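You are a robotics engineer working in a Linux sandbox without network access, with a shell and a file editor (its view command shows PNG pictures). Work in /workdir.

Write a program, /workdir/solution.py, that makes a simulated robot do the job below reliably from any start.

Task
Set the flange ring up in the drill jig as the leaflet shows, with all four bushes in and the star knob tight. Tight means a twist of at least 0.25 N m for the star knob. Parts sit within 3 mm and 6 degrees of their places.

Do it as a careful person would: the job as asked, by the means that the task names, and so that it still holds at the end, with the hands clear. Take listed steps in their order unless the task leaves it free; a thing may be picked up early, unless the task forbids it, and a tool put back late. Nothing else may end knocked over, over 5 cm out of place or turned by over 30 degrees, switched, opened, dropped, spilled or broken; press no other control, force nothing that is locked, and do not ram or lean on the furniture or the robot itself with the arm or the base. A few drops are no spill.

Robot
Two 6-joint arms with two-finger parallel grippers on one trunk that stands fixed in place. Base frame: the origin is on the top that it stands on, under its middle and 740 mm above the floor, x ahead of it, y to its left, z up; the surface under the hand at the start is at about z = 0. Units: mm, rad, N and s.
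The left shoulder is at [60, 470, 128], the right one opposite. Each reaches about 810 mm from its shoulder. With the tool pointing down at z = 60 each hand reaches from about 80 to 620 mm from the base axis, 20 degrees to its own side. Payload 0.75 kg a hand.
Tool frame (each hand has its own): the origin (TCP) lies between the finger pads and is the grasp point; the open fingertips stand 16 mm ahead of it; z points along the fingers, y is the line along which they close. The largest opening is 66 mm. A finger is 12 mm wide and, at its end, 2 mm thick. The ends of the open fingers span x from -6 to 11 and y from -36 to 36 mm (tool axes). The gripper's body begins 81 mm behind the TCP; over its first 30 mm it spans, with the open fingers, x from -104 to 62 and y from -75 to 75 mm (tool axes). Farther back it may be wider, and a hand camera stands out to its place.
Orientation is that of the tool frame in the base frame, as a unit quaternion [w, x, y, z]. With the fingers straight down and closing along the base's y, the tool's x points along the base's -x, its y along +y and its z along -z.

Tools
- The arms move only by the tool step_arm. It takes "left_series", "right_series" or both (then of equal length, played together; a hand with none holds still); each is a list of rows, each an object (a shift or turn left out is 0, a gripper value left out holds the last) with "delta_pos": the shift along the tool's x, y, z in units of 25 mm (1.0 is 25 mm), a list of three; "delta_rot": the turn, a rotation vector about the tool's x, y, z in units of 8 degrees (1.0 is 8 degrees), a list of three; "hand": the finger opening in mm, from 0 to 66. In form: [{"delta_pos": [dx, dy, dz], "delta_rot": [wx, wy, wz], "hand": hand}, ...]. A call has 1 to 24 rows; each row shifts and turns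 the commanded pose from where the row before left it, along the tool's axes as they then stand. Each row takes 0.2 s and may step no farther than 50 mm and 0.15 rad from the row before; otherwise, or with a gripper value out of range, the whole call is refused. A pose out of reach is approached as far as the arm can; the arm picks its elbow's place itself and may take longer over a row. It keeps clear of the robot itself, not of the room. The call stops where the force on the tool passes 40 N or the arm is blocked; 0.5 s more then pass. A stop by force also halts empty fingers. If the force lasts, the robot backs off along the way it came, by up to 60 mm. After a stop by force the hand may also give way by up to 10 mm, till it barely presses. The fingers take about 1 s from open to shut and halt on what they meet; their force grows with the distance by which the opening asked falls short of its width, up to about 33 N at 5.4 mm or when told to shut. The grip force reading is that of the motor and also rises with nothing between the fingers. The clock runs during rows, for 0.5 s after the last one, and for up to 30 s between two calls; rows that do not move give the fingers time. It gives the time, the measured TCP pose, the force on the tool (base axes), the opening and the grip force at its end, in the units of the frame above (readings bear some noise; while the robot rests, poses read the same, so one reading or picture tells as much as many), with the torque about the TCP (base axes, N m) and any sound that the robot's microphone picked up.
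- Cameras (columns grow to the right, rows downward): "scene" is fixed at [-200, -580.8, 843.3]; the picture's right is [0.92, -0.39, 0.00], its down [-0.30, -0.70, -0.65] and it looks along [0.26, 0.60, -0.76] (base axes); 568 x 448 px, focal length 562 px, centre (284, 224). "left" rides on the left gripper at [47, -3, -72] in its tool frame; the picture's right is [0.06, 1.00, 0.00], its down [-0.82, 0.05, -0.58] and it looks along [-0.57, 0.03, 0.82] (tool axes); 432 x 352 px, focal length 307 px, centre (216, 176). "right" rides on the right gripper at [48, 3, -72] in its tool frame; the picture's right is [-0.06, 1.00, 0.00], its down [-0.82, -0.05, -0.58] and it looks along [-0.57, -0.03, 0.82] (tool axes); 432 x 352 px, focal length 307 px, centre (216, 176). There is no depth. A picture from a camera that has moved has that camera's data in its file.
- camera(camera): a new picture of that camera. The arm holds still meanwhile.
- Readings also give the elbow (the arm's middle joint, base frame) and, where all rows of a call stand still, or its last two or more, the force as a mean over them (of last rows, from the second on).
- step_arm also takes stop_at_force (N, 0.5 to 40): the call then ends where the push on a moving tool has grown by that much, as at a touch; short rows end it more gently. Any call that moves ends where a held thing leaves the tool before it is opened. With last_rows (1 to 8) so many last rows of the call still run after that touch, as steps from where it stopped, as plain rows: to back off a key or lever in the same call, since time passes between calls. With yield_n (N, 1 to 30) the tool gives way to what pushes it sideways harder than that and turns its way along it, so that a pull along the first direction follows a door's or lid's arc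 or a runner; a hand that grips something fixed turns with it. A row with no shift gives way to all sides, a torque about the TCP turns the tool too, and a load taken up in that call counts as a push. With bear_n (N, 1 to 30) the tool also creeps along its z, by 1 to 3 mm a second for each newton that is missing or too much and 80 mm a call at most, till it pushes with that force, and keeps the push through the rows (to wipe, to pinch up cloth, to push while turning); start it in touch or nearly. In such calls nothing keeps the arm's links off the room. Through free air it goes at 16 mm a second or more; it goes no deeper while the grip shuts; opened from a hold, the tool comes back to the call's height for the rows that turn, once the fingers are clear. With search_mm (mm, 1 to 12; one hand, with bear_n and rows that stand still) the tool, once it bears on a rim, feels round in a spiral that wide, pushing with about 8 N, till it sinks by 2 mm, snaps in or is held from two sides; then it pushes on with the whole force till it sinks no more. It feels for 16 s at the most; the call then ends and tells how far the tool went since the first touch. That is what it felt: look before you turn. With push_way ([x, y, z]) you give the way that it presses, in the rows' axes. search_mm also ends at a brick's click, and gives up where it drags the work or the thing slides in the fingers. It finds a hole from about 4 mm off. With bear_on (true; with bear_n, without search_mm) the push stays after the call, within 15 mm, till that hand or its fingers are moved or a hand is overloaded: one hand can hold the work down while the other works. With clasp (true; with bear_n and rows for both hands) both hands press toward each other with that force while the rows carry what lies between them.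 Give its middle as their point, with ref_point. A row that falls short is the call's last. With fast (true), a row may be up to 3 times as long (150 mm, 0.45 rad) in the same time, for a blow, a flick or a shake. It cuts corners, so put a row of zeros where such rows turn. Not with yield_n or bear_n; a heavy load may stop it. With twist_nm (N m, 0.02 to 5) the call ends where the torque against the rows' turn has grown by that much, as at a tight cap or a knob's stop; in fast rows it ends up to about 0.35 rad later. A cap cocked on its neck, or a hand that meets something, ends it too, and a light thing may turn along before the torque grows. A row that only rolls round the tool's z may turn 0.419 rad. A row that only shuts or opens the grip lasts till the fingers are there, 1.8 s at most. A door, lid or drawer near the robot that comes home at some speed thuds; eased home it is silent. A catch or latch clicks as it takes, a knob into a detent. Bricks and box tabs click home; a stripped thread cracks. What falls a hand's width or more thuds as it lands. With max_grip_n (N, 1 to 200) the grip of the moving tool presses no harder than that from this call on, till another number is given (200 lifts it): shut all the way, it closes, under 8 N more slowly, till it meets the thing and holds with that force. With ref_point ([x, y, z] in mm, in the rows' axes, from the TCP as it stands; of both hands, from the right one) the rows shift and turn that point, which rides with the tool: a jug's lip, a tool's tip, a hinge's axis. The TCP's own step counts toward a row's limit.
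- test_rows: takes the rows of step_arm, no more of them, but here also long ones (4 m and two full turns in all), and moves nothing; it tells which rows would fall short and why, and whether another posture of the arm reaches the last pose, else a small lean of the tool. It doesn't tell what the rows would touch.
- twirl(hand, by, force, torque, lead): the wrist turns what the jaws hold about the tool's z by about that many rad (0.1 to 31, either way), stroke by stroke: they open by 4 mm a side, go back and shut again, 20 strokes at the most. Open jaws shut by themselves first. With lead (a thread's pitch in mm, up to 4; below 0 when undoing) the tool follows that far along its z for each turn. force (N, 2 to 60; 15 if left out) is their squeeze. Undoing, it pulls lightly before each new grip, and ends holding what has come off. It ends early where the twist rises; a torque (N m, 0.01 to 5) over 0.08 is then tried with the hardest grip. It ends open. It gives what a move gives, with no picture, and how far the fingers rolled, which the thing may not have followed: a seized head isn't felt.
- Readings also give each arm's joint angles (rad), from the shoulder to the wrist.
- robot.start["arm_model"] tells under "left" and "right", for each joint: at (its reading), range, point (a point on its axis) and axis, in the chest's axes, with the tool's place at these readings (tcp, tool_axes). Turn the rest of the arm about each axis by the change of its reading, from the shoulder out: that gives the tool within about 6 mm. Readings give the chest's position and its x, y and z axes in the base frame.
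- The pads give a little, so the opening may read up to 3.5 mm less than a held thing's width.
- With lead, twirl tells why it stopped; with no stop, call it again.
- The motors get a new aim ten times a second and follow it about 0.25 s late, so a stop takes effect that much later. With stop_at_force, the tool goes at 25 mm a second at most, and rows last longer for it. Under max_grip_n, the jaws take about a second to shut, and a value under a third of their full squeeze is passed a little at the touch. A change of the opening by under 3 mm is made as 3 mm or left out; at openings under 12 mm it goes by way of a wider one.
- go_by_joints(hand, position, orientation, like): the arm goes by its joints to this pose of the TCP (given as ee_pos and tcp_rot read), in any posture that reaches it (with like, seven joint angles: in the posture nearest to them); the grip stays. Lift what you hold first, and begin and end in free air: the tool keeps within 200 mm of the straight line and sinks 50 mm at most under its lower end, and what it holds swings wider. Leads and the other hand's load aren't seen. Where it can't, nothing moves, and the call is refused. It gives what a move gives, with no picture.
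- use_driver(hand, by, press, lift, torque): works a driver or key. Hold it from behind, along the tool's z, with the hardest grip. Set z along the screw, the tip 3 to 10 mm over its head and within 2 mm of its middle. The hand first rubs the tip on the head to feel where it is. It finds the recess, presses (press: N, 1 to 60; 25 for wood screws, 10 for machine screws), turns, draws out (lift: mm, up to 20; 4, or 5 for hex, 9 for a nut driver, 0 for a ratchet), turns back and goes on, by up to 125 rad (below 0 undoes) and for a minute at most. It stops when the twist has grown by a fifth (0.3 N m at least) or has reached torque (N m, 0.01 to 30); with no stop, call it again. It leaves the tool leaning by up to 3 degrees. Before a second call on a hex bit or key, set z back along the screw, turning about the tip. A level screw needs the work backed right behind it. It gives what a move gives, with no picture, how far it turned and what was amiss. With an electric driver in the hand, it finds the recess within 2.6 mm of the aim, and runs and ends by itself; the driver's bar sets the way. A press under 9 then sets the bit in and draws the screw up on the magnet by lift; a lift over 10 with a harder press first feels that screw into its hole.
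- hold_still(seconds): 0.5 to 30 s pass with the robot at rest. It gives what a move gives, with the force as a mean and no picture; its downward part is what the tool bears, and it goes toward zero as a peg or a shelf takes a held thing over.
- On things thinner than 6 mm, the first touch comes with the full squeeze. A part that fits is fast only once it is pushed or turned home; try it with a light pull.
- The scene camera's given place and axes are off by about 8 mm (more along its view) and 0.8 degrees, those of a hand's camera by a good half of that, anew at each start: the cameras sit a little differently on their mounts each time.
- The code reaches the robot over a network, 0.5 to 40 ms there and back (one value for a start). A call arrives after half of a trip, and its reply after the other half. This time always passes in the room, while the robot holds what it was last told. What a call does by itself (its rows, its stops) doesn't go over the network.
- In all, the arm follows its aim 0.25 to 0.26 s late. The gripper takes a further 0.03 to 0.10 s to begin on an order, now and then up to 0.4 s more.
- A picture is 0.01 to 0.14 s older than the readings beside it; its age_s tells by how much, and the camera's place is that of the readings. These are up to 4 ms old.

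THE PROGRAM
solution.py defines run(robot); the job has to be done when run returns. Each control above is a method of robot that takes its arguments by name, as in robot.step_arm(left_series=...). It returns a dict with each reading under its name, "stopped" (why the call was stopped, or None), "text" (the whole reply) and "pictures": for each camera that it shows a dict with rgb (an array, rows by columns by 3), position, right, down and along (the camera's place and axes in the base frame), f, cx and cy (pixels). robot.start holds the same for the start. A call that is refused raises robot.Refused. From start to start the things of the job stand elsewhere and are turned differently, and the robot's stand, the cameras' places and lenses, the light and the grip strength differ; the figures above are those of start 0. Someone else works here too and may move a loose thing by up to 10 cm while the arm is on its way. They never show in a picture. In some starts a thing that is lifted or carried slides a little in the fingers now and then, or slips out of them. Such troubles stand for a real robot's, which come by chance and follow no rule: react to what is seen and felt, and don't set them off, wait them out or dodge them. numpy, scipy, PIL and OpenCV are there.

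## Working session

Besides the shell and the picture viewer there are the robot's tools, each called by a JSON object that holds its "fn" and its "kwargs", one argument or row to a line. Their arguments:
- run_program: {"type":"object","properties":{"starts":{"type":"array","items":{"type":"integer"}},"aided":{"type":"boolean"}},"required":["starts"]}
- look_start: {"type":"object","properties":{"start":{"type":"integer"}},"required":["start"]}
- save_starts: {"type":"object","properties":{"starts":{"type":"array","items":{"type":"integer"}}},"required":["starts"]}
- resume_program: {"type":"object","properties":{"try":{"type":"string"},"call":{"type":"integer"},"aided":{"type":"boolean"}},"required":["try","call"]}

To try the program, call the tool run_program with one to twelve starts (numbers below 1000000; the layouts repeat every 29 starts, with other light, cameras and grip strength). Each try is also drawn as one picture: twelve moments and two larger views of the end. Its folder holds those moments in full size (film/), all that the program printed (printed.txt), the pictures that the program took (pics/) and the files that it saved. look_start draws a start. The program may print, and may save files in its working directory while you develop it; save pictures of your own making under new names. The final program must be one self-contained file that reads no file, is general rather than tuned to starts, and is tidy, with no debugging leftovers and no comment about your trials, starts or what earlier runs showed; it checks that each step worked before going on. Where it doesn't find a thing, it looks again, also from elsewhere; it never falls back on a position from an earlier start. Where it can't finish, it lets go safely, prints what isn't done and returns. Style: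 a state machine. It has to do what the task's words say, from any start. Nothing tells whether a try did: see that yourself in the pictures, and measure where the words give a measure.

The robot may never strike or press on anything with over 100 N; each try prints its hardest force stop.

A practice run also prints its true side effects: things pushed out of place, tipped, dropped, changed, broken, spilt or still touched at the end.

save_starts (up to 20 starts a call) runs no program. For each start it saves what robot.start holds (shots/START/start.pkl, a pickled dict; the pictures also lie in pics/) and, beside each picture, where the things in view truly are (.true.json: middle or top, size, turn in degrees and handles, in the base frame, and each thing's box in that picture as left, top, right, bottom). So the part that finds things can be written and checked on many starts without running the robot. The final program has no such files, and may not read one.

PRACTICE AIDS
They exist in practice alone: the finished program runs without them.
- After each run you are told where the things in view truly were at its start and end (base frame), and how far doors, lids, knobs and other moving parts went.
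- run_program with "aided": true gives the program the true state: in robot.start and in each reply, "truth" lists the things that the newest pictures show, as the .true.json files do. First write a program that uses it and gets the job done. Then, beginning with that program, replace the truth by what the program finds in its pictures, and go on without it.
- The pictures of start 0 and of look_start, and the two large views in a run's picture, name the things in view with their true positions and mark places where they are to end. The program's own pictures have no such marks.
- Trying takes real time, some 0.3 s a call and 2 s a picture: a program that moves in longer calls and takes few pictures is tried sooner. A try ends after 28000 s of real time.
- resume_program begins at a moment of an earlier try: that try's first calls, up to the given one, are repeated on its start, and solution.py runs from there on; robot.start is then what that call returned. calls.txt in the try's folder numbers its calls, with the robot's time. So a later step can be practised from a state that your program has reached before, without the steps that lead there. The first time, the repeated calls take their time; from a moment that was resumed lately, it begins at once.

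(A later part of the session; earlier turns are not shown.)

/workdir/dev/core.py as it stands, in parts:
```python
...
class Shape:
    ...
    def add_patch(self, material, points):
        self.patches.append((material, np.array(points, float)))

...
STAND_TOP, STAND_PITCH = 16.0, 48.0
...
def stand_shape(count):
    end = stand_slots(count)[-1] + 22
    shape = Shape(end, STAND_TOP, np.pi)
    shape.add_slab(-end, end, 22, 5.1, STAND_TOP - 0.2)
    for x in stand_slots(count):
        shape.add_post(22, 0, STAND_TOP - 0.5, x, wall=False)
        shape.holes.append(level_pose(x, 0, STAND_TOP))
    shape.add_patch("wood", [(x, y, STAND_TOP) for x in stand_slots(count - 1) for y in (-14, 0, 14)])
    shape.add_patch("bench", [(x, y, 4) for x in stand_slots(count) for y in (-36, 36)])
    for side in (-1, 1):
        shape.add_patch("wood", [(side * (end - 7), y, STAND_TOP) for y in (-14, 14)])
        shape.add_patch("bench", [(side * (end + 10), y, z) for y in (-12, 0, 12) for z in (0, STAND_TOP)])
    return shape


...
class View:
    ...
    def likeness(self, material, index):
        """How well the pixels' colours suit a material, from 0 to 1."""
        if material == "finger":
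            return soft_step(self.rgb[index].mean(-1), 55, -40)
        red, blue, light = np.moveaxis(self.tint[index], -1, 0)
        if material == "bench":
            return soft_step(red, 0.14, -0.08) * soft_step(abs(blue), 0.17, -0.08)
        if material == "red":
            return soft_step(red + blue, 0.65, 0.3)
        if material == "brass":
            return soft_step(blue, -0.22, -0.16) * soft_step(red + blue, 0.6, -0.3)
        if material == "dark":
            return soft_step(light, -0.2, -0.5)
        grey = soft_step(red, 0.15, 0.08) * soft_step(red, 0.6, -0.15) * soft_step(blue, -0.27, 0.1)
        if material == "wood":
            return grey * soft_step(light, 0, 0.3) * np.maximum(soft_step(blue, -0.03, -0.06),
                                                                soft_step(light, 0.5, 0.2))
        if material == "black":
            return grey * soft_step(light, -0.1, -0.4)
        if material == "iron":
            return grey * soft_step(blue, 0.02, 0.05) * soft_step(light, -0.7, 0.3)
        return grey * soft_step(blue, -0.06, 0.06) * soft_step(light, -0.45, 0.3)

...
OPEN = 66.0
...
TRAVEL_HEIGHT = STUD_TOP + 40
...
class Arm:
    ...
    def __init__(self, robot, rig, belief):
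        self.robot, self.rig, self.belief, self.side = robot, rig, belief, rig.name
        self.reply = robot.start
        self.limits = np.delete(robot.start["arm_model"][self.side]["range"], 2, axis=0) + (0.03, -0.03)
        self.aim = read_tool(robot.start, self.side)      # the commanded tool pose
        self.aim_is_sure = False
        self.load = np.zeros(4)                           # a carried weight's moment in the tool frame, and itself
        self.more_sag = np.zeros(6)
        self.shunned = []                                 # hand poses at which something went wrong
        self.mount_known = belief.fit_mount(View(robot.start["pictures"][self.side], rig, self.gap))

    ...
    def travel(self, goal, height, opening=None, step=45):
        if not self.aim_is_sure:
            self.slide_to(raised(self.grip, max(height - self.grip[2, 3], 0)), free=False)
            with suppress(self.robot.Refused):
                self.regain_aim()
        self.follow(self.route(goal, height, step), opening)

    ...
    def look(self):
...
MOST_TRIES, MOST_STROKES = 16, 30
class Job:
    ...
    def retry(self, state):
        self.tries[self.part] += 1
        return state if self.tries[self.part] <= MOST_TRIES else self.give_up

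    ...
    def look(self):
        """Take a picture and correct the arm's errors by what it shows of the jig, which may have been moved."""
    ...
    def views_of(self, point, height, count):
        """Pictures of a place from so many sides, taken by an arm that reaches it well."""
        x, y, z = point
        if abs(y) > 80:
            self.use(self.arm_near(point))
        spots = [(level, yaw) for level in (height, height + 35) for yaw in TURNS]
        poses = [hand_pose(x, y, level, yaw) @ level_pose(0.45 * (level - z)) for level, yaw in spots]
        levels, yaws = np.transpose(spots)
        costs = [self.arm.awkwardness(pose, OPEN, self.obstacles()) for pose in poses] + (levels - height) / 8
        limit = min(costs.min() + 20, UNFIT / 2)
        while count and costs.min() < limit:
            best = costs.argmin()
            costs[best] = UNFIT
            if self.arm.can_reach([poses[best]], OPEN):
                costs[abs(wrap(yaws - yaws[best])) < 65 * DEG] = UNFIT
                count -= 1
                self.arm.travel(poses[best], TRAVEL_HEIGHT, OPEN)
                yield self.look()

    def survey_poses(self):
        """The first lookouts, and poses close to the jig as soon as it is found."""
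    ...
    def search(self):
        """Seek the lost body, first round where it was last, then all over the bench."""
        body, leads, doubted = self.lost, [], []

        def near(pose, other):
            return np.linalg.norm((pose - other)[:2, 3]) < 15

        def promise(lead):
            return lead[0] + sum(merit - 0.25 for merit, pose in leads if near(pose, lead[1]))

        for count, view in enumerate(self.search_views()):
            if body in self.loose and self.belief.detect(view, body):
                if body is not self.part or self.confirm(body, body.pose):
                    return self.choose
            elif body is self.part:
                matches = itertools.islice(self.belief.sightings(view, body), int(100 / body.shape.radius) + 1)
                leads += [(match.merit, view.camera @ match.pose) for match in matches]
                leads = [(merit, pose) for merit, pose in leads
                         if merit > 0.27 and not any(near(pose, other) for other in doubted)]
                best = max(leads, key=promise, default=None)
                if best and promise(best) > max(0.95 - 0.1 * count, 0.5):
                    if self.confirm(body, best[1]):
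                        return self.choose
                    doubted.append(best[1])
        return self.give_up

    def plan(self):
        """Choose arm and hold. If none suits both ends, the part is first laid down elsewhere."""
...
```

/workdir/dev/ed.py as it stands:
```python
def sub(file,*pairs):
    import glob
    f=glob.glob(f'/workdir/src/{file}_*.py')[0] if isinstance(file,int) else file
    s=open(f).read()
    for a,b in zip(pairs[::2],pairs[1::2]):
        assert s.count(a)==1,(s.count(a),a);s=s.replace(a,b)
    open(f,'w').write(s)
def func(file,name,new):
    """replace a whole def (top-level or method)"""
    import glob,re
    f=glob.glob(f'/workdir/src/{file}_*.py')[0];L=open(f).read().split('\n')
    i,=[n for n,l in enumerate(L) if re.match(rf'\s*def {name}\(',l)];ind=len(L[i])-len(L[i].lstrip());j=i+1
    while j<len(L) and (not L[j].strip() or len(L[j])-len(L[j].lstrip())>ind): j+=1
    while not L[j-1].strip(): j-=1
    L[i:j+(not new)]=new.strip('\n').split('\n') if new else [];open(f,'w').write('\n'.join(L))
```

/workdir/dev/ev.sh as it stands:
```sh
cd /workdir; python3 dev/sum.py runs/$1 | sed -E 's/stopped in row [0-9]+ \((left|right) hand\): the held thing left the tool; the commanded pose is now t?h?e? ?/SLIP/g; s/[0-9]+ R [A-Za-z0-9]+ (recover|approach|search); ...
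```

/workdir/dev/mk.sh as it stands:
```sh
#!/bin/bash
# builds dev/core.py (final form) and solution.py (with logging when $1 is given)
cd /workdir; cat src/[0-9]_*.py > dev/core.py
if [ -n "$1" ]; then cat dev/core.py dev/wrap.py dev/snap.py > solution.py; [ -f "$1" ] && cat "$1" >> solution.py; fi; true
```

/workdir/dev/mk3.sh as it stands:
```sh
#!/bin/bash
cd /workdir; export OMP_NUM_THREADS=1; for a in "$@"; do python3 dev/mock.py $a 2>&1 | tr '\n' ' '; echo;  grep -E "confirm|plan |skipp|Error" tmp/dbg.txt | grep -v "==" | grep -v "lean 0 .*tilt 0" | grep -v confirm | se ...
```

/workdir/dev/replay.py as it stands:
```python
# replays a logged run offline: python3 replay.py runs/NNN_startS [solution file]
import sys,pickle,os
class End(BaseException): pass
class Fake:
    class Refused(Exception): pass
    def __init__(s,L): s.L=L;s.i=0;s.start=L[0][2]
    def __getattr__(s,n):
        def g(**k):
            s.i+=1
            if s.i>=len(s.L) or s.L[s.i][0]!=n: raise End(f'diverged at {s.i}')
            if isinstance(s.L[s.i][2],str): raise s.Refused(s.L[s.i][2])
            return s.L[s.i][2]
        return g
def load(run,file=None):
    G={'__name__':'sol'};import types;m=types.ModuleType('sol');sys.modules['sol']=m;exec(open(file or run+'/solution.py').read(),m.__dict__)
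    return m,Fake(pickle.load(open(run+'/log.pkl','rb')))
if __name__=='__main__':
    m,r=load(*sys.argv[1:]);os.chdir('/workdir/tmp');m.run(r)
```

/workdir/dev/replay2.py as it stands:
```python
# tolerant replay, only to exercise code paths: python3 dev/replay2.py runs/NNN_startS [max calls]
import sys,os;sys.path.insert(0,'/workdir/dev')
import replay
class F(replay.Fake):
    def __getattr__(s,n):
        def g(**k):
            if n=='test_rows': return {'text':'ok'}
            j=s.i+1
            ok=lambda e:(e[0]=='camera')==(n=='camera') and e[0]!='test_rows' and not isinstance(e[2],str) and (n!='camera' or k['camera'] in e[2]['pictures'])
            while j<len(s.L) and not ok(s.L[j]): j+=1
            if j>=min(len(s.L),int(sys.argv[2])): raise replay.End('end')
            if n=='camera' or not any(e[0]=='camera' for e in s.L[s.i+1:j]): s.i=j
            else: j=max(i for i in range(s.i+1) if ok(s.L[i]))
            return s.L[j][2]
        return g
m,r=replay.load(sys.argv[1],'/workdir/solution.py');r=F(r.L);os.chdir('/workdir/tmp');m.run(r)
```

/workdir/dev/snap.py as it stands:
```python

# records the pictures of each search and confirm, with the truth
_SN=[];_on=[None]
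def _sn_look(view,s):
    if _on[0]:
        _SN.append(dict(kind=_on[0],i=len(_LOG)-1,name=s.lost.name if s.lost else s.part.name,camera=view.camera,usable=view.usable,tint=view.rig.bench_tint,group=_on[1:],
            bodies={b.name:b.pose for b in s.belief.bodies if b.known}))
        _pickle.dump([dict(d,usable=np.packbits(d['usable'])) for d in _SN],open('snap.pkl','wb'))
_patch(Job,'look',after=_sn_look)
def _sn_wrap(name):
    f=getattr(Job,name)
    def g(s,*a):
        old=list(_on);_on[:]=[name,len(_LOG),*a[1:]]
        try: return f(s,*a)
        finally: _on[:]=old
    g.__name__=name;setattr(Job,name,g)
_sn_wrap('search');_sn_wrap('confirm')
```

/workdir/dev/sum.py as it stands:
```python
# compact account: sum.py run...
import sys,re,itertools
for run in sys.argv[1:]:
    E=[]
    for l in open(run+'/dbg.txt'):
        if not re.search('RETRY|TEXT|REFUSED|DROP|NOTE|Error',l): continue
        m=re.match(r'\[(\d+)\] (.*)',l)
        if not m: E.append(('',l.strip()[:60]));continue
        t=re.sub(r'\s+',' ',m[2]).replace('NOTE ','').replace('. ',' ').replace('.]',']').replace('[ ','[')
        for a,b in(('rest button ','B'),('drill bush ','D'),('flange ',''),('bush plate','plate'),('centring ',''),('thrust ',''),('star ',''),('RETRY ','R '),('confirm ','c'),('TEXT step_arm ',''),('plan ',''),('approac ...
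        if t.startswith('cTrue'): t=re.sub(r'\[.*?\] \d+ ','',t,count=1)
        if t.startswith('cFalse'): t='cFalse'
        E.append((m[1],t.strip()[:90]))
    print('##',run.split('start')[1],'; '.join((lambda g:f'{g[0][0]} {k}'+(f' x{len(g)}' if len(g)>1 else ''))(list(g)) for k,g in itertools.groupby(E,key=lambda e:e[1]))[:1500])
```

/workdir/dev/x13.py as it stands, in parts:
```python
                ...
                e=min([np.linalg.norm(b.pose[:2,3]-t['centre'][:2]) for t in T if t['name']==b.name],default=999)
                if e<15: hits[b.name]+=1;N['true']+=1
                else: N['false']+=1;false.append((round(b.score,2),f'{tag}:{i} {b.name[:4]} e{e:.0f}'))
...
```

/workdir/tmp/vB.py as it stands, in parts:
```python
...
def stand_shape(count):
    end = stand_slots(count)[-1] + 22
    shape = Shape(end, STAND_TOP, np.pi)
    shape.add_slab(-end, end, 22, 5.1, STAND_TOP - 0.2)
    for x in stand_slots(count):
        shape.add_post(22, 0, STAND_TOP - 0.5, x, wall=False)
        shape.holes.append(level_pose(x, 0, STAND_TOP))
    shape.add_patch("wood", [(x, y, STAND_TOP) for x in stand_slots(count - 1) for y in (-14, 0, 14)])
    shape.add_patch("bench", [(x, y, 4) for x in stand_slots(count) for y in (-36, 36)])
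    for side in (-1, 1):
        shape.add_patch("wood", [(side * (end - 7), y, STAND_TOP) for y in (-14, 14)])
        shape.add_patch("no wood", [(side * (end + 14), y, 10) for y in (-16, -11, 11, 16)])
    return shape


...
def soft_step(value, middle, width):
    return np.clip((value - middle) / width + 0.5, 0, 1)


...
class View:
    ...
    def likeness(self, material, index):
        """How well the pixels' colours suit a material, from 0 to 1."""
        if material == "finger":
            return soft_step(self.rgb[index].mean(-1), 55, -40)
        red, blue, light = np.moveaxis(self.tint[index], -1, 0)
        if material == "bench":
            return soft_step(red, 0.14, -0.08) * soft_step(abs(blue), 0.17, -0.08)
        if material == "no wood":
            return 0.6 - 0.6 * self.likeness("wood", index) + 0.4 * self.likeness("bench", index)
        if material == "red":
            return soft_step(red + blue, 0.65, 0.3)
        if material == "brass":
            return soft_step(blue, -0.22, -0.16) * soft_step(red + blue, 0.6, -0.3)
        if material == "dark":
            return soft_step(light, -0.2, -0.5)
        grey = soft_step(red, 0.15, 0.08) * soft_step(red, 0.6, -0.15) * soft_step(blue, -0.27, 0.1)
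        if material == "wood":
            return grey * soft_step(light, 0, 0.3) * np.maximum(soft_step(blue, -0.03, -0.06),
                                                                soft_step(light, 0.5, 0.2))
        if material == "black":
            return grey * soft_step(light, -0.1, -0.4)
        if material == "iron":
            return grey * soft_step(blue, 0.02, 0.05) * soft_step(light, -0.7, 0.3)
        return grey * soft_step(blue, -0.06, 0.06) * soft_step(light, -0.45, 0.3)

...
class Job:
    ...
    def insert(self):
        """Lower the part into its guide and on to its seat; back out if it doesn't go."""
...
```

```bash
cd /workdir && export OMP_NUM_THREADS=1; python3 - <<'E'
import sys,os;sys.path.insert(0,'dev')
from ed import *
os.system('cp tmp/vB.py tmp/vD.py')
sub('/workdir/tmp/vD.py','0.6 - 0.6 * self.likeness("wood", index) + 0.4 *','0.45 - 0.45 * self.likeness("wood", index) + 0.55 *')
os.system('cp tmp/vD.py tmp/vE.py')
sub('/workdir/tmp/vE.py','grey * soft_step(light, 0, 0.3)','grey * soft_step(light, -0.2, 0.3)')
E
for v in D E; do timeout 560 python3 dev/x13.py tmp/v$v.py stand & done; wait
```

```text
tmp/vD.py {'true': 544, 2: 30, 3: 127, 1: 16, 'false': 15, 0: 1} ['035_50014butt']
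1.57 035_40002:36 bush e452; 1.57 028_2005:20 bush e410; 1.53 036_3019:8 bush e379; 1.51 031_3043:13 butt e443; 1.49 037_40010:16 bush e422; 1.48 036_3019:32 bush e382; 1.47 031_26:32 butt e387; 1.45 029_3073:24 butt e422; 1.44 037_40010:32 butt e516; 1.44 037_40010:20 bush e278;
tmp/vE.py {'true': 547, 2: 30, 3: 128, 1: 16, 'false': 24} []
1.62 026_8:24 bush e279; 1.62 018_2009:24 bush e279; 1.59 027_1047:10 bush e381; 1.57 035_40002:36 bush e452; 1.57 028_2005:20 bush e410; 1.56 028_2005:24 bush e407; 1.55 036_3019:8 bush e379; 1.55 028_2017:36 bush e517; 1.54 037_40007:36 bush e511; 1.54 036_3019:10 bush e380;
```

```bash
cd /workdir && export OMP_NUM_THREADS=1; python3 - <<'E'
import sys,os;sys.path.insert(0,'dev')
from ed import *
sub(1,'''shape.add_patch("bench", [(side * (end + 10), y, z) for y in (-12, 0, 12) for z in (0, STAND_TOP)])''','''shape.add_patch("no wood", [(side * (end + 14), y, 10) for y in (-16, -11, 11, 16)])''')
sub(2,'''        if material == "red":
''','''        if material == "no wood":
            return 0.45 * (1 - self.likeness("wood", index)) + 0.55 * self.likeness("bench", index)
        if material == "red":
''','grey * soft_step(light, 0, 0.3) * np.maximum(soft_step(blue, -0.03, -0.06),\n                                                                soft','grey * soft_step(light, -0.1, 0.3) * np.maximum(soft_step(blue, -0.03, -0.06),\n                                                                   soft')
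E
dev/mk.sh log; cat tmp/l.txt | xargs -P2 -n8 timeout 560 python3 dev/x8.py > tmp/x8.txt; wc -l tmp/x8.txt; awk 'NF>2 || /skip/' tmp/x8.txt | cut -c1-220; awk 'NF==2{print $2}' tmp/x8.txt | sort -n | head -5 | tr '\n' ' '
```

```text
87 tmp/x8.txt
026_18  1.75 centring boss rejected 1.58
026_11  1.83 centring boss [245. 203.]1.62->[252. 245.]1.77
028_2017  1.77 centring boss rejected 1.47
036_3019  1.91 bush stand 1.56 ousted by button stand 1.91 bush stand rejected 1.55
035_50014  1.86 star knob [65. 75.]1.28->[ 129. -284.]1.99
035_40001  1.88 centring boss [154. 240.]1.64->[150. 274.]1.80
1.69 1.74 1.74 1.76 1.77 
```

```bash
cd /workdir && export OMP_NUM_THREADS=1; sed -i 's/if e<15:/if e<15+12*(b.name in("bush plate","jig base")):/; s/job.jig.local=D\[.jig.\];/job.jig.local=D["jig"] if b is not job.jig else None;/' dev/x13.py; printf 'boss\nknob\ncollar\nflange\n' | xargs -P2 -I{} sh -c 'timeout 280 python3 dev/x13.py dev/core.py {} | sed "s/^/{} /"'
```

```text
boss dev/core.py {'true': 367, 3: 79, 2: 6, 'false': 8, 1: 2} []
boss 1.69 035_40001:8 cent e35; 1.68 026_11:8 cent e44; 1.63 035_40002:24 cent e44; 1.57 017_1093:8 cent e37; 1.53 026_18:8 cent e229; 1.51 029_3016:13 cent e155; 1.49 035_40001:13 cent e131; 1.43 031_3037:26 cent e130;
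knob dev/core.py {'true': 283, 3: 67, 2: 16, 'false': 5, 1: 4} []
knob 1.95 018_4:36 star e16; 1.39 026_12:24 star e396; 1.33 035_50014:8 star e363; 1.23 026_12:29 star e459; 1.22 018_5:24 star e553;
collar dev/core.py {'true': 405, 3: 87, 'false': 1} []
collar 1.23 026_9:13 thru e23;
flange dev/core.py {'true': 326, 3: 84, 2: 3, 'false': 2} []
flange 1.33 035_40001:10 flan e107; 1.27 036_3045:16 flan e495;
```

```bash
cd /workdir && export OMP_NUM_THREADS=1; python3 - <<'E'
import sys,os;sys.path.insert(0,'dev')
from ed import *
sub(5,'''                self.arm.travel(poses[best], TRAVEL_HEIGHT, OPEN)
                yield self.look()
''','''                self.arm.travel(poses[best], TRAVEL_HEIGHT, OPEN)
                self.arm.shunned.append(poses[best])
                yield self.look()
''','''                    doubted.append(best[1])
        return self.give_up
''','''                    doubted.append(best[1])
        self.tries[self.part] += MOST_TRIES // 2 - 1
        return self.retry(self.search)
''','''first round where it was last, then all over the bench."""''','''first round where it was last, then all over the bench; twice at the most."""''')
sub(4,'# hand poses at which something went wrong','# hand poses that are better not tried again')
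E
dev/mk.sh dev/p_drop.py; dev/mk3.sh "14 1001" | head -1; python3 dev/replay2.py runs/018_start2009 400 | tail -3; dev/mk.sh log; awk 'length>120' dev/core.py
```

```text
The flange ring is set up and the star knob is tight. calls 1029 pics 238 real 53 time 1666 
replay.End: end

calls 128 pics 29 real 43
```

{"fn": "run_program", "kwargs": {
  "starts": [40007,40013,40014,40015,40016,40017,40018,40019,40020,40021,40022,40023],
  "aided": true
}}

```text
start 40007: the program ran to its end; ended at 870 s after 514 calls; force stops 0; side effects: none; picture: runs/038_start40007/film.png
truly, at the start (base frame, mm): jig base middle [155.0, -53.0, 47.0], turned -90.0 degrees; rest button middle [107.0, 173.0, 17.0], turned -76.0 degrees; rest button middle [119.0, 126.0, 17.0], turned -76.0 degrees; rest button middle [131.0, 80.0, 17.0], turned -76.0 degrees; centring boss middle [273.0, 35.0, 25.0], turned -127.0 degrees; flange ring middle [275.0, 251.0, 8.0], turned -55.0 degrees; bush plate middle [246.0, -266.0, 14.0], turned -100.0 degrees; drill bush middle [-5.0, -175.0, 18.0], turned -91.0 degrees; drill bush middle [-6.0, -223.0, 18.0], turned -91.0 degrees; drill bush middle [-6.0, -271.0, 18.0], turned -91.0 degrees; drill bush middle [-7.0, -319.0, 18.0], turned -91.0 degrees; thrust collar middle [84.0, -220.0, 6.0], turned -50.0 degrees; star knob middle [116.0, -303.0, 14.0], turned -62.0 degrees; leaflet middle [445.0, -172.0, 133.0], turned -92.0 degrees
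truly, at the end (base frame, mm): jig base middle [155.0, -55.0, 47.0], turned -90.0 degrees; centring boss middle [155.0, -41.0, 41.0], turned -140.0 degrees; flange ring middle [155.0, -42.0, 36.0], turned -70.0 degrees; bush plate middle [156.0, -57.0, 58.0], turned -90.0 degrees; drill bush middle [127.0, -69.0, 57.0], turned -150.0 degrees; drill bush middle [128.0, -13.0, 57.0], turned -96.0 degrees; drill bush middle [184.0, -70.0, 57.0], turned -75.0 degrees; thrust collar middle [156.0, -42.0, 78.0], turned -45.0 degrees; star knob middle [155.0, -42.0, 98.0], turned 101.0 degrees; leaflet middle [445.0, -172.0, 133.0], turned -92.0 degrees; button stand middle [119.0, 128.0, 8.0], turned -76.0 degrees; bush stand middle [-4.0, -248.0, 8.0], turned -90.0 degrees
The flange ring is set up and the star knob is tight.
calls 515 pics 115 real 1361

start 40013: the program ran to its end; ended at 855 s after 509 calls; force stops 0; side effects: none; picture: runs/038_start40013/film.png
truly, at the start (base frame, mm): jig base middle [145.0, -47.0, 47.0], turned 90.0 degrees; rest button middle [289.0, -315.0, 17.0], turned 79.0 degrees; rest button middle [298.0, -268.0, 17.0], turned 79.0 degrees; rest button middle [307.0, -221.0, 17.0], turned 79.0 degrees; centring boss middle [143.0, -208.0, 25.0], turned 106.0 degrees; flange ring middle [17.0, -260.0, 8.0], turned 82.0 degrees; bush plate middle [45.0, 191.0, 14.0], turned 112.0 degrees; drill bush middle [274.0, 58.0, 18.0], turned 82.0 degrees; drill bush middle [281.0, 105.0, 18.0], turned 82.0 degrees; drill bush middle [287.0, 153.0, 18.0], turned 82.0 degrees; drill bush middle [293.0, 200.0, 18.0], turned 82.0 degrees; thrust collar middle [186.0, 116.0, 6.0], turned 58.0 degrees; bush stand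 middle [284.0, 129.0, 8.0], turned 82.0 degrees; button stand middle [298.0, -268.0, 8.0], turned 79.0 degrees
truly, at the end (base frame, mm): jig base middle [145.0, -47.0, 47.0], turned 90.0 degrees; flange ring middle [146.0, -60.0, 36.0], turned 67.0 degrees; bush plate middle [145.0, -44.0, 58.0], turned 90.0 degrees; drill bush middle [116.0, -32.0, 57.0], turned 96.0 degrees; drill bush middle [116.0, -89.0, 57.0], turned -165.0 degrees; drill bush middle [173.0, -89.0, 57.0], turned -80.0 degrees; drill bush middle [173.0, -33.0, 57.0], turned 3.0 degrees; thrust collar middle [145.0, -61.0, 78.0], turned 35.0 degrees; star knob middle [145.0, -60.0, 98.0], turned -151.0 degrees; button stand middle [298.0, -268.0, 8.0], turned 79.0 degrees; bush stand middle [286.0, 128.0, 8.0], turned 82.0 degrees
The flange ring is set up and the star knob is tight.
calls 510 pics 113 real 1363

start 40014: the program ran to its end; ended at 818 s after 489 calls; force stops 0; side effects: none; picture: runs/038_start40014/film.png
truly, at the start (base frame, mm): jig base middle [145.0, 53.0, 47.0], turned 90.0 degrees; rest button middle [307.0, -164.0, 17.0], turned 121.0 degrees; rest button middle [282.0, -122.0, 17.0], turned 121.0 degrees; rest button middle [258.0, -81.0, 17.0], turned 121.0 degrees; centring boss middle [151.0, -137.0, 25.0], turned 107.0 degrees; flange ring middle [131.0, -263.0, 8.0], turned 100.0 degrees; bush plate middle [46.0, 303.0, 14.0], turned 99.0 degrees; drill bush middle [266.0, 115.0, 18.0], turned 83.0 degrees; drill bush middle [272.0, 162.0, 18.0], turned 83.0 degrees; drill bush middle [277.0, 210.0, 18.0], turned 83.0 degrees; drill bush middle [283.0, 258.0, 18.0], turned 83.0 degrees; thrust collar middle [183.0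, 216.0, 6.0], turned 58.0 degrees; star knob middle [233.0, 374.0, 14.0], turned 61.0 degrees; button stand middle [282.0, -122.0, 8.0], turned 121.0 degrees
truly, at the end (base frame, mm): jig base middle [145.0, 54.0, 47.0], turned 90.0 degrees; flange ring middle [145.0, 41.0, 36.0], turned 118.0 degrees; bush plate middle [145.0, 57.0, 58.0], turned 90.0 degrees; drill bush middle [117.0, 69.0, 57.0], turned 97.0 degrees; drill bush middle [116.0, 13.0, 57.0], turned 14.0 degrees; drill bush middle [173.0, 12.0, 57.0], turned 66.0 degrees; drill bush middle [173.0, 69.0, 57.0], turned -4.0 degrees; thrust collar middle [145.0, 42.0, 78.0], turned 38.0 degrees; star knob middle [145.0, 41.0, 98.0], turned 163.0 degrees; bush stand middle [274.0, 187.0, 8.0], turned 83.0 degrees; button stand middle [283.0, -122.0, 8.0], turned 121.0 degrees
The flange ring is set up and the star knob is tight.
calls 490 pics 110 real 1311

start 40015: the program ran to its end; ended at 878 s after 519 calls; force stops 0; side effects: none; picture: runs/038_start40015/film.png
truly, at the start (base frame, mm): jig base middle [145.0, 3.0, 47.0], turned 90.0 degrees; rest button middle [308.0, -213.0, 17.0], turned 106.0 degrees; rest button middle [295.0, -167.0, 17.0], turned 106.0 degrees; rest button middle [282.0, -121.0, 17.0], turned 106.0 degrees; centring boss middle [142.0, -172.0, 25.0], turned 81.0 degrees; flange ring middle [-2.0, -280.0, 8.0], turned 81.0 degrees; bush plate middle [40.0, 189.0, 14.0], turned 134.0 degrees; drill bush middle [257.0, 77.0, 18.0], turned 68.0 degrees; drill bush middle [275.0, 122.0, 18.0], turned 68.0 degrees; drill bush middle [293.0, 166.0, 18.0], turned 68.0 degrees; drill bush middle [311.0, 211.0, 18.0], turned 68.0 degrees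; thrust collar middle [190.0, 149.0, 6.0], turned 74.0 degrees; star knob middle [69.0, 338.0, 14.0], turned 85.0 degrees; bush stand middle [284.0, 144.0, 8.0], turned 68.0 degrees; button stand middle [295.0, -167.0, 8.0], turned 106.0 degrees
truly, at the end (base frame, mm): jig base middle [141.0, 3.0, 47.0], turned 88.0 degrees; flange ring middle [141.0, -11.0, 36.0], turned 54.0 degrees; bush plate middle [141.0, 6.0, 58.0], turned 88.0 degrees; drill bush middle [111.0, -37.0, 57.0], turned 30.0 degrees; drill bush middle [168.0, -39.0, 57.0], turned 48.0 degrees; drill bush middle [170.0, 17.0, 57.0], turned 68.0 degrees; thrust collar middle [141.0, -10.0, 78.0], turned 48.0 degrees; star knob middle [140.0, -10.0, 98.0], turned -158.0 degrees; button stand middle [294.0, -167.0, 8.0], turned 106.0 degrees; bush stand middle [283.0, 145.0, 8.0], turned 68.0 degrees
The flange ring is set up and the star knob is tight.
calls 520 pics 116 real 1407

start 40016: the program ran to its end; ended at 923 s after 522 calls; force stops 0; side effects: none; picture: runs/038_start40016/film.png
truly, at the start (base frame, mm): jig base middle [155.0, 47.0, 47.0], turned -90.0 degrees; rest button middle [53.0, 257.0, 17.0], turned -123.0 degrees; rest button middle [26.0, 217.0, 17.0], turned -123.0 degrees; rest button middle [0.0, 176.0, 17.0], turned -123.0 degrees; centring boss middle [304.0, 220.0, 25.0], turned -75.0 degrees; flange ring middle [231.0, 378.0, 8.0], turned -115.0 degrees; bush plate middle [256.0, -146.0, 14.0], turned -67.0 degrees; drill bush middle [37.0, -88.0, 18.0], turned -106.0 degrees; drill bush middle [23.0, -134.0, 18.0], turned -106.0 degrees; drill bush middle [10.0, -180.0, 18.0], turned -106.0 degrees; drill bush middle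 [-4.0, -226.0, 18.0], turned -106.0 degrees; thrust collar middle [115.0, -176.0, 6.0], turned -73.0 degrees; star knob middle [112.0, -281.0, 14.0], turned -122.0 degrees
truly, at the end (base frame, mm): jig base middle [155.0, 49.0, 47.0], turned -90.0 degrees; bush plate middle [155.0, 47.0, 58.0], turned -90.0 degrees; drill bush middle [127.0, 35.0, 57.0], turned -121.0 degrees; drill bush middle [127.0, 91.0, 57.0], turned 152.0 degrees; drill bush middle [184.0, 91.0, 57.0], turned -136.0 degrees; drill bush middle [184.0, 34.0, 57.0], turned -90.0 degrees; thrust collar middle [155.0, 62.0, 78.0], turned -67.0 degrees; star knob middle [155.0, 62.0, 98.0], turned 29.0 degrees; button stand middle [26.0, 217.0, 8.0], turned -124.0 degrees; bush stand middle [17.0, -156.0, 8.0], turned -106.0 degrees
The flange ring is set up and the star knob is tight.
calls 523 pics 116 real 1404

start 40017: the program ran to its end; ended at 989 s after 584 calls; force stops 0; side effects: none; picture: runs/038_start40017/film.png
truly, at the start (base frame, mm): jig base middle [155.0, 47.0, 47.0], turned -90.0 degrees; rest button middle [29.0, 260.0, 17.0], turned -78.0 degrees; rest button middle [38.0, 213.0, 17.0], turned -78.0 degrees; rest button middle [48.0, 166.0, 17.0], turned -78.0 degrees; centring boss middle [147.0, 205.0, 25.0], turned -72.0 degrees; flange ring middle [276.0, 376.0, 8.0], turned -77.0 degrees; bush plate middle [259.0, -197.0, 14.0], turned -95.0 degrees; drill bush middle [66.0, -127.0, 18.0], turned -125.0 degrees; drill bush middle [39.0, -166.0, 18.0], turned -125.0 degrees; drill bush middle [11.0, -206.0, 18.0], turned -125.0 degrees; drill bush middle [-16.0, -245.0, 18.0], turned -125.0 degrees; thrust collar middle [135.0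, -186.0, 6.0], turned -80.0 degrees; star knob middle [143.0, -272.0, 14.0], turned -96.0 degrees; bush stand middle [25.0, -186.0, 8.0], turned -125.0 degrees
truly, at the end (base frame, mm): jig base middle [153.0, 44.0, 47.0], turned -90.0 degrees; rest button middle [132.0, 21.0, 17.0], turned 82.0 degrees; flange ring middle [153.0, 57.0, 36.0], turned -152.0 degrees; bush plate middle [153.0, 41.0, 58.0], turned -90.0 degrees; drill bush middle [125.0, 29.0, 57.0], turned -162.0 degrees; drill bush middle [125.0, 86.0, 57.0], turned -98.0 degrees; drill bush middle [182.0, 86.0, 57.0], turned 34.0 degrees; drill bush middle [181.0, 29.0, 57.0], turned -89.0 degrees; thrust collar middle [153.0, 57.0, 78.0], turned -69.0 degrees; star knob middle [153.0, 57.0, 98.0], turned 55.0 degrees; button stand middle [38.0, 213.0, 8.0], turned -78.0 degrees; bush stand middle [26.0, -187.0, 8.0], turned -124.0 degrees; leaflet middle [482.0, 28.0, 133.0], turned -86.0 degrees
The flange ring is set up and the star knob is tight.
calls 585 pics 129 real 1469

start 40018: the program ran to its end; ended at 855 s after 501 calls; force stops 0; side effects: none; picture: runs/038_start40018/film.png
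truly, at the start (base frame, mm): jig base middle [145.0, -47.0, 47.0], turned 90.0 degrees; rest button middle [201.0, -335.0, 17.0], turned 55.0 degrees; rest button middle [229.0, -296.0, 17.0], turned 55.0 degrees; rest button middle [256.0, -256.0, 17.0], turned 55.0 degrees; centring boss middle [6.0, -132.0, 25.0], turned 81.0 degrees; flange ring middle [17.0, -283.0, 8.0], turned 54.0 degrees; bush plate middle [29.0, 190.0, 14.0], turned 109.0 degrees; drill bush middle [278.0, 100.0, 18.0], turned 73.0 degrees; drill bush middle [292.0, 146.0, 18.0], turned 73.0 degrees; drill bush middle [306.0, 192.0, 18.0], turned 73.0 degrees; drill bush middle [319.0, 238.0, 18.0], turned 73.0 degrees; thrust collar middle [174.0, 111.0, 6.0], turned 61.0 degrees; star knob middle [203.0, 305.0, 14.0], turned 107.0 degrees; bush stand middle [299.0, 169.0, 8.0], turned 73.0 degrees; button stand middle [229.0, -296.0, 8.0], turned 55.0 degrees
truly, at the end (base frame, mm): jig base middle [145.0, -47.0, 47.0], turned 90.0 degrees; flange ring middle [145.0, -60.0, 36.0], turned 35.0 degrees; bush plate middle [145.0, -44.0, 58.0], turned 90.0 degrees; drill bush middle [117.0, -31.0, 57.0], turned 95.0 degrees; drill bush middle [117.0, -88.0, 57.0], turned 180.0 degrees; drill bush middle [173.0, -89.0, 57.0], turned -53.0 degrees; drill bush middle [173.0, -32.0, 57.0], turned 82.0 degrees; thrust collar middle [145.0, -60.0, 78.0], turned 39.0 degrees; star knob middle [145.0, -60.0, 98.0], turned -126.0 degrees; button stand middle [229.0, -296.0, 8.0], turned 55.0 degrees; bush stand middle [298.0, 169.0, 8.0], turned 73.0 degrees
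The flange ring is set up and the star knob is tight.
calls 502 pics 116 real 1331

start 40019: the program ran to its end; ended at 959 s after 558 calls; force stops 0; side effects: none; picture: runs/038_start40019/film.png
truly, at the start (base frame, mm): jig base middle [145.0, -47.0, 47.0], turned 90.0 degrees; rest button middle [296.0, -191.0, 17.0], turned 75.0 degrees; rest button middle [309.0, -144.0, 17.0], turned 75.0 degrees; centring boss middle [133.0, -204.0, 25.0], turned 98.0 degrees; flange ring middle [11.0, -274.0, 8.0], turned 87.0 degrees; bush plate middle [29.0, 210.0, 14.0], turned 120.0 degrees; drill bush middle [264.0, 134.0, 18.0], turned 99.0 degrees; drill bush middle [256.0, 182.0, 18.0], turned 99.0 degrees; drill bush middle [249.0, 229.0, 18.0], turned 99.0 degrees; drill bush middle [241.0, 277.0, 18.0], turned 99.0 degrees; thrust collar middle [258.0, 41.0, 6.0], turned 59.0 degrees; star knob middle [160.0, 232.0, 14.0], turned 111.0 degrees; bush stand middle [253.0, 206.0, 8.0], turned 99.0 degrees; button stand middle [296.0, -191.0, 8.0], turned 75.0 degrees
truly, at the end (base frame, mm): jig base middle [143.0, -47.0, 47.0], turned 89.0 degrees; bush plate middle [143.0, -44.0, 58.0], turned 89.0 degrees; drill bush middle [114.0, -88.0, 57.0], turned -172.0 degrees; drill bush middle [170.0, -89.0, 57.0], turned -77.0 degrees; drill bush middle [171.0, -32.0, 57.0], turned 15.0 degrees; thrust collar middle [143.0, -60.0, 78.0], turned 87.0 degrees; star knob middle [143.0, -60.0, 98.0], turned -100.0 degrees; bush stand middle [252.0, 206.0, 8.0], turned 99.0 degrees; button stand middle [295.0, -191.0, 8.0], turned 75.0 degrees
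The flange ring is set up and the star knob is tight.
calls 559 pics 127 real 1490

start 40020: the program ran to its end; ended at 835 s after 492 calls; force stops 0; side effects: none; picture: runs/038_start40020/film.png
truly, at the start (base frame, mm): jig base middle [155.0, 47.0, 47.0], turned -90.0 degrees; rest button middle [52.0, 333.0, 17.0], turned -103.0 degrees; rest button middle [41.0, 286.0, 17.0], turned -103.0 degrees; rest button middle [31.0, 240.0, 17.0], turned -103.0 degrees; centring boss middle [164.0, 194.0, 25.0], turned -85.0 degrees; flange ring middle [262.0, 366.0, 8.0], turned -90.0 degrees; bush plate middle [279.0, -181.0, 14.0], turned -74.0 degrees; drill bush middle [78.0, -167.0, 18.0], turned -92.0 degrees; drill bush middle [76.0, -215.0, 18.0], turned -92.0 degrees; drill bush middle [74.0, -263.0, 18.0], turned -92.0 degrees; drill bush middle [73.0, -311.0, 18.0], turned -92.0 degrees; thrust collar middle [169.0, -130.0, 6.0], turned -64.0 degrees; star knob middle [148.0, -248.0, 14.0], turned -79.0 degrees; leaflet middle [485.0, 124.0, 133.0], turned -91.0 degrees; bush stand middle [75.0, -239.0, 8.0], turned -92.0 degrees; button stand middle [41.0, 286.0, 8.0], turned -103.0 degrees
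truly, at the end (base frame, mm): jig base middle [155.0, 48.0, 47.0], turned -90.0 degrees; flange ring middle [156.0, 61.0, 36.0], turned -139.0 degrees; bush plate middle [155.0, 45.0, 58.0], turned -90.0 degrees; drill bush middle [127.0, 32.0, 57.0], turned -129.0 degrees; drill bush middle [127.0, 89.0, 57.0], turned 137.0 degrees; drill bush middle [184.0, 89.0, 57.0], turned 50.0 degrees; drill bush middle [183.0, 32.0, 57.0], turned -47.0 degrees; thrust collar middle [155.0, 61.0, 78.0], turned -46.0 degrees; star knob middle [155.0, 61.0, 98.0], turned 100.0 degrees; bush stand middle [75.0, -241.0, 8.0], turned -92.0 degrees; leaflet middle [485.0, 124.0, 133.0], turned -91.0 degrees
The flange ring is set up and the star knob is tight.
calls 493 pics 110 real 1307

start 40021: the program ran to its end; ended at 810 s after 480 calls; force stops 0; side effects: none; picture: runs/038_start40021/film.png
truly, at the start (base frame, mm): jig base middle [145.0, 53.0, 47.0], turned 90.0 degrees; rest button middle [278.0, -193.0, 17.0], turned 87.0 degrees; rest button middle [281.0, -145.0, 17.0], turned 87.0 degrees; rest button middle [284.0, -97.0, 17.0], turned 87.0 degrees; centring boss middle [144.0, -168.0, 25.0], turned 83.0 degrees; flange ring middle [7.0, -277.0, 8.0], turned 82.0 degrees; bush plate middle [34.0, 289.0, 14.0], turned 84.0 degrees; drill bush middle [291.0, 103.0, 18.0], turned 95.0 degrees; drill bush middle [287.0, 151.0, 18.0], turned 95.0 degrees; drill bush middle [282.0, 199.0, 18.0], turned 95.0 degrees; drill bush middle [278.0, 247.0, 18.0], turned 95.0 degrees; thrust collar middle [141.0, 200.0, 6.0], turned 95.0 degrees; star knob middle [227.0, 396.0, 14.0], turned 123.0 degrees; button stand middle [281.0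, -145.0, 8.0], turned 87.0 degrees; bush stand middle [285.0, 175.0, 8.0], turned 95.0 degrees
truly, at the end (base frame, mm): jig base middle [145.0, 54.0, 47.0], turned 90.0 degrees; flange ring middle [145.0, 40.0, 36.0], turned 70.0 degrees; bush plate middle [145.0, 56.0, 58.0], turned 90.0 degrees; drill bush middle [116.0, 69.0, 57.0], turned 110.0 degrees; drill bush middle [117.0, 12.0, 57.0], turned 27.0 degrees; drill bush middle [173.0, 12.0, 57.0], turned 72.0 degrees; drill bush middle [173.0, 68.0, 57.0], turned 9.0 degrees; thrust collar middle [145.0, 41.0, 78.0], turned 84.0 degrees; star knob middle [145.0, 41.0, 98.0], turned -130.0 degrees; bush stand middle [284.0, 175.0, 8.0], turned 95.0 degrees; button stand middle [280.0, -146.0, 8.0], turned 87.0 degrees
The flange ring is set up and the star knob is tight.
calls 481 pics 111 real 1273

start 40022: the program ran to its end; ended at 910 s after 533 calls; force stops 0; side effects: none; picture: runs/038_start40022/film.png
truly, at the start (base frame, mm): jig base middle [155.0, 47.0, 47.0], turned -90.0 degrees; rest button middle [41.0, 256.0, 17.0], turned -95.0 degrees; rest button middle [37.0, 208.0, 17.0], turned -95.0 degrees; rest button middle [32.0, 161.0, 17.0], turned -95.0 degrees; centring boss middle [175.0, 257.0, 25.0], turned -85.0 degrees; flange ring middle [286.0, 258.0, 8.0], turned -90.0 degrees; bush plate middle [242.0, -161.0, 14.0], turned -91.0 degrees; drill bush middle [38.0, -103.0, 18.0], turned -105.0 degrees; drill bush middle [26.0, -149.0, 18.0], turned -105.0 degrees; drill bush middle [14.0, -196.0, 18.0], turned -105.0 degrees; drill bush middle [1.0, -242.0, 18.0], turned -105.0 degrees; thrust collar middle [138.0, -121.0, 6.0], turned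 -69.0 degrees; leaflet middle [441.0, -32.0, 133.0], turned -86.0 degrees
truly, at the end (base frame, mm): jig base middle [154.0, 49.0, 47.0], turned -89.0 degrees; flange ring middle [154.0, 63.0, 36.0], turned -141.0 degrees; bush plate middle [154.0, 47.0, 58.0], turned -89.0 degrees; drill bush middle [126.0, 34.0, 57.0], turned -121.0 degrees; drill bush middle [126.0, 91.0, 57.0], turned 145.0 degrees; drill bush middle [182.0, 91.0, 57.0], turned -124.0 degrees; drill bush middle [183.0, 35.0, 57.0], turned -82.0 degrees; thrust collar middle [154.0, 62.0, 78.0], turned -51.0 degrees; star knob middle [154.0, 62.0, 98.0], turned 106.0 degrees; button stand middle [37.0, 210.0, 8.0], turned -95.0 degrees; bush stand middle [19.0, -174.0, 8.0], turned -105.0 degrees; leaflet middle [441.0, -32.0, 133.0], turned -86.0 degrees
The flange ring is set up and the star knob is tight.
calls 534 pics 120 real 1388

start 40023: the program ran to its end; ended at 903 s after 544 calls; force stops 0; side effects: none; picture: runs/038_start40023/film.png
truly, at the start (base frame, mm): jig base middle [155.0, 47.0, 47.0], turned -90.0 degrees; rest button middle [-17.0, 225.0, 17.0], turned -65.0 degrees; rest button middle [3.0, 182.0, 17.0], turned -65.0 degrees; rest button middle [24.0, 139.0, 17.0], turned -65.0 degrees; centring boss middle [154.0, 233.0, 25.0], turned -67.0 degrees; flange ring middle [280.0, 229.0, 8.0], turned -91.0 degrees; bush plate middle [264.0, -162.0, 14.0], turned -60.0 degrees; drill bush middle [18.0, -107.0, 18.0], turned -97.0 degrees; drill bush middle [12.0, -154.0, 18.0], turned -97.0 degrees; drill bush middle [7.0, -202.0, 18.0], turned -97.0 degrees; drill bush middle [1.0, -250.0, 18.0], turned -97.0 degrees; thrust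 collar middle [269.0, -29.0, 6.0], turned -112.0 degrees; star knob middle [138.0, -191.0, 14.0], turned -114.0 degrees; leaflet middle [494.0, 144.0, 133.0], turned -88.0 degrees
truly, at the end (base frame, mm): jig base middle [153.0, 49.0, 47.0], turned -91.0 degrees; flange ring middle [153.0, 62.0, 36.0], turned -136.0 degrees; bush plate middle [154.0, 46.0, 58.0], turned -91.0 degrees; drill bush middle [125.0, 35.0, 57.0], turned -111.0 degrees; drill bush middle [126.0, 91.0, 57.0], turned -62.0 degrees; drill bush middle [182.0, 90.0, 57.0], turned -112.0 degrees; drill bush middle [182.0, 34.0, 57.0], turned -57.0 degrees; thrust collar middle [154.0, 62.0, 78.0], turned -86.0 degrees; star knob middle [154.0, 62.0, 98.0], turned 46.0 degrees; leaflet middle [494.0, 144.0, 133.0], turned -88.0 degrees; bush stand middle [10.0, -179.0, 8.0], turned -97.0 degrees; button stand middle [4.0, 182.0, 8.0], turned -65.0 degrees
The flange ring is set up and the star knob is tight.
calls 545 pics 122 real 1414
```

```bash
cd /workdir && export OMP_NUM_THREADS=1; python3 - <<'E'
import pickle
for s in (40007,40015,40019):
    L=pickle.load(open(f'runs/038_start{s}/log.pkl','rb'));C=[e for e in L if e[0]=='camera'][-3:]
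    print(s,sorted({(*map(int,t['centre']),t['tilt']) for e in C for t in e[2]['truth'] if t['name']=='drill bush'}))
E
for s in runs/038_*; do dev/ev.sh ${s#runs/} 1-330; done; grep -h mount runs/038_*/dbg.txt | awk '{print $4}' | sort | uniq -c
```

```text
40007 [(127, -69, 57, 0), (128, -13, 57, 0), (184, -70, 57, 0), (184, -13, 57, 0)]
40015 [(111, -37, 57, 0), (113, 19, 57, 0), (168, -39, 57, 0), (170, 17, 57, 0)]
40019 [(114, -88, 57, 0), (115, -31, 57, 0), (170, -89, 57, 0), (171, -32, 57, 0)]
## 40007 197 coax 3.80; 199 coaxed 0.44; 281 coax 5.50; 283 coaxed 0.63; 359 cTrue knob [186 -313 -2] 1
## 40013 
## 40014 146 coax 3.20; 148 coaxed 2.70
## 40015 83 coax 5.80; 85 coaxed 1.39; 361 cTrue knob [167 296 -1] 0
## 40016 210 SLIP; 237 cTrue D1 [-0 -223 17] 0; 259 coax 3.70; 261 coaxed 1.68; 288 coax 7.30; 290 coaxed 1.50
## 40017 147 coax 3.00; 149 coaxed 2.44; 200 cTrue plate [313 -208 0] 0; 219 coax 5.10; 221 coaxed -0.02; 364 SLIP; 390 cTrue collar [132 -188 0] 1
## 40018 158 cTrue ring [-67 -311 -1] 1
## 40019 127 SLIP; 154 cFalse; 169 cTrue boss [201 -218 1] 1; 192 coax 3.00; 194 coaxed 2.01; 246 coax 5.00; 248 coaxed -0.70; 376 R collar plan x2
## 40020 139 coax 6.70; 141 coaxed 4.54
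## 40021 
## 40022 59 coax 4.70; 61 coaxed -2.07; 216 SLIP; 243 cTrue D1 [-0 -239 17] 1
## 40023 111 coax 4.80; 113 coaxed 1.41; 202 cTrue plate [300 -185 1] 1; 229 coax 5.40; 232 coaxed 0.21
     24 True
```

```bash
cd /workdir && export OMP_NUM_THREADS=1; dev/mk.sh; cp dev/core.py solution.py; cp dev/core.py tmp/final_039.py; cp -r src tmp/src039; wc -l solution.py; awk 'length>120' solution.py; grep -n -i "open(\|pickle\|truth\b\|print(\|dbg\|trial\|start [0-9]\|import " solution.py; python3 - <<'E'
import ast,re
s=open('/workdir/solution.py').read();t=ast.parse(s)
names={n.name for n in ast.walk(t) if isinstance(n,(ast.FunctionDef,ast.ClassDef))}|{n.id for a in t.body if isinstance(a,ast.Assign) for n in ast.walk(a) if isinstance(n,ast.Name) and isinstance(n.ctx,ast.Store)}
print('unused:',[n for n in names if len(re.findall(r'\b'+n+r'\b',s))<2])
E
diff tmp/final_034.py solution.py | grep '^>' | cut -c1-130; python3 dev/replay.py runs/038_start40021 /workdir/solution.py
```

```text
1951 solution.py
11:import itertools
12:from collections import Counter
13:from contextlib import suppress
14:from dataclasses import dataclass
15:from functools import cache, cached_property
17:import cv2
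18:import numpy as np
19:from scipy.ndimage import gaussian_filter1d
20:from scipy.spatial.transform import Rotation
612:    def trial_shifts(self, step, reach, most):
627:            shifts, step = self.trial_shifts(3, reach, 9000)
651:            shifts, _ = self.trial_shifts(reach / 6, reach * 0.6, 3000)
741:    """An arm with its camera, and the errors that lie between its readings and the truth."""
1947:        print("Not done: " + ", ".join(missing) if missing else "The flange ring is set up and the star knob is tight.")
unused: []
>         shape.add_patch("no wood", [(side * (end + 14), y, 10) for y in (-16, -11, 11, 16)])
>         if material == "no wood":
>             return 0.45 * (1 - self.likeness("wood", index)) + 0.55 * self.likeness("bench", index)
>             return grey * soft_step(light, -0.1, 0.3) * np.maximum(soft_step(blue, -0.03, -0.06),
>                                                                    soft_step(light, 0.5, 0.2))
>         good = 0.3 if tipped else np.clip(1.15 - self.support, 0.35, 0.5)
>                 or self.support > 0.6 and self.share > 0.5 and self.quality > good)
>     prior = np.r_[spread(4, 7, 0.35, 0.35), np.array([1.3, 0.8, 0.8, 3.5, 1.5, 2.5]) * DEG,
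>     def fit_mount(self, view):
>         """Learn from the open fingers how the camera sits on its mount; tell whether both showed clearly."""
>         fingers = Body("fingers", fingers_shape(view.gap))
>         fingers.parent, fingers.local = view.rig, np.eye(4)
>         pose, slopes = self.in_camera(view.rig, fingers)
>         matches = [Match(view, fingers.shape, make_pose(shift) @ pose, slopes @ self.covariance @ slopes.T, [])
>                    for shift in itertools.product((-10, 0, 10), (-10, 0, 10), (-26, -13, 0, 16))]
>         match = max(matches, key=lambda match: match.quality * match.share)
>         clear = match.support * match.share > 0.85
>         if clear:
>             self.absorb(fingers, match)
>         return clear
> 
>         self.shunned = []                                 # hand poses that are better not tried again
>         self.mount_known = belief.fit_mount(View(robot.start["pictures"][self.side], rig, self.gap))
>         if not self.mount_known and self.gap > OPEN - 3:
>             self.mount_known = self.belief.fit_mount(view)
>                 self.arm.shunned.append(poses[best])
>     def survey_poses(self):
>         """The first lookouts, and poses close to the jig as soon as it is found."""
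>         close = iter(JIG_VIEWS)
>         for lookout in LOOKOUTS[:3]:
>             yield self.mirrored(*lookout)
>             for offset in close if self.jig.known else ():
>                 yield level_pose(*self.jig.pose[:2, 3]) @ self.mirrored(*offset)
> 
>             for pose in self.survey_poses():
>                 arm.travel(pose, TRAVEL_HEIGHT)
>         """Seek the lost body, first round where it was last, then all over the bench; twice at the most."""
>         self.tries[self.part] += MOST_TRIES // 2 - 1
>         return self.retry(self.search)
>         return self.align if self.holding else self.retry(self.recover)
The flange ring is set up and the star knob is tight.
```

```bash
cd /workdir && sed -i 's/trial_shifts/shift_grid/' src/2_vision.py && dev/mk.sh && cp dev/core.py solution.py && cp dev/core.py tmp/final_039.py && cp src/* tmp/src039/ && grep -c shift_grid solution.py && python3 -c "import solution; print(solution.run)" && rm -rf __pycache__ && md5sum solution.py
```

```text
3
<function run at 0x7faf6f03c360>
337f33db5da4c989ebd4d0ebcf16bead  solution.py
```

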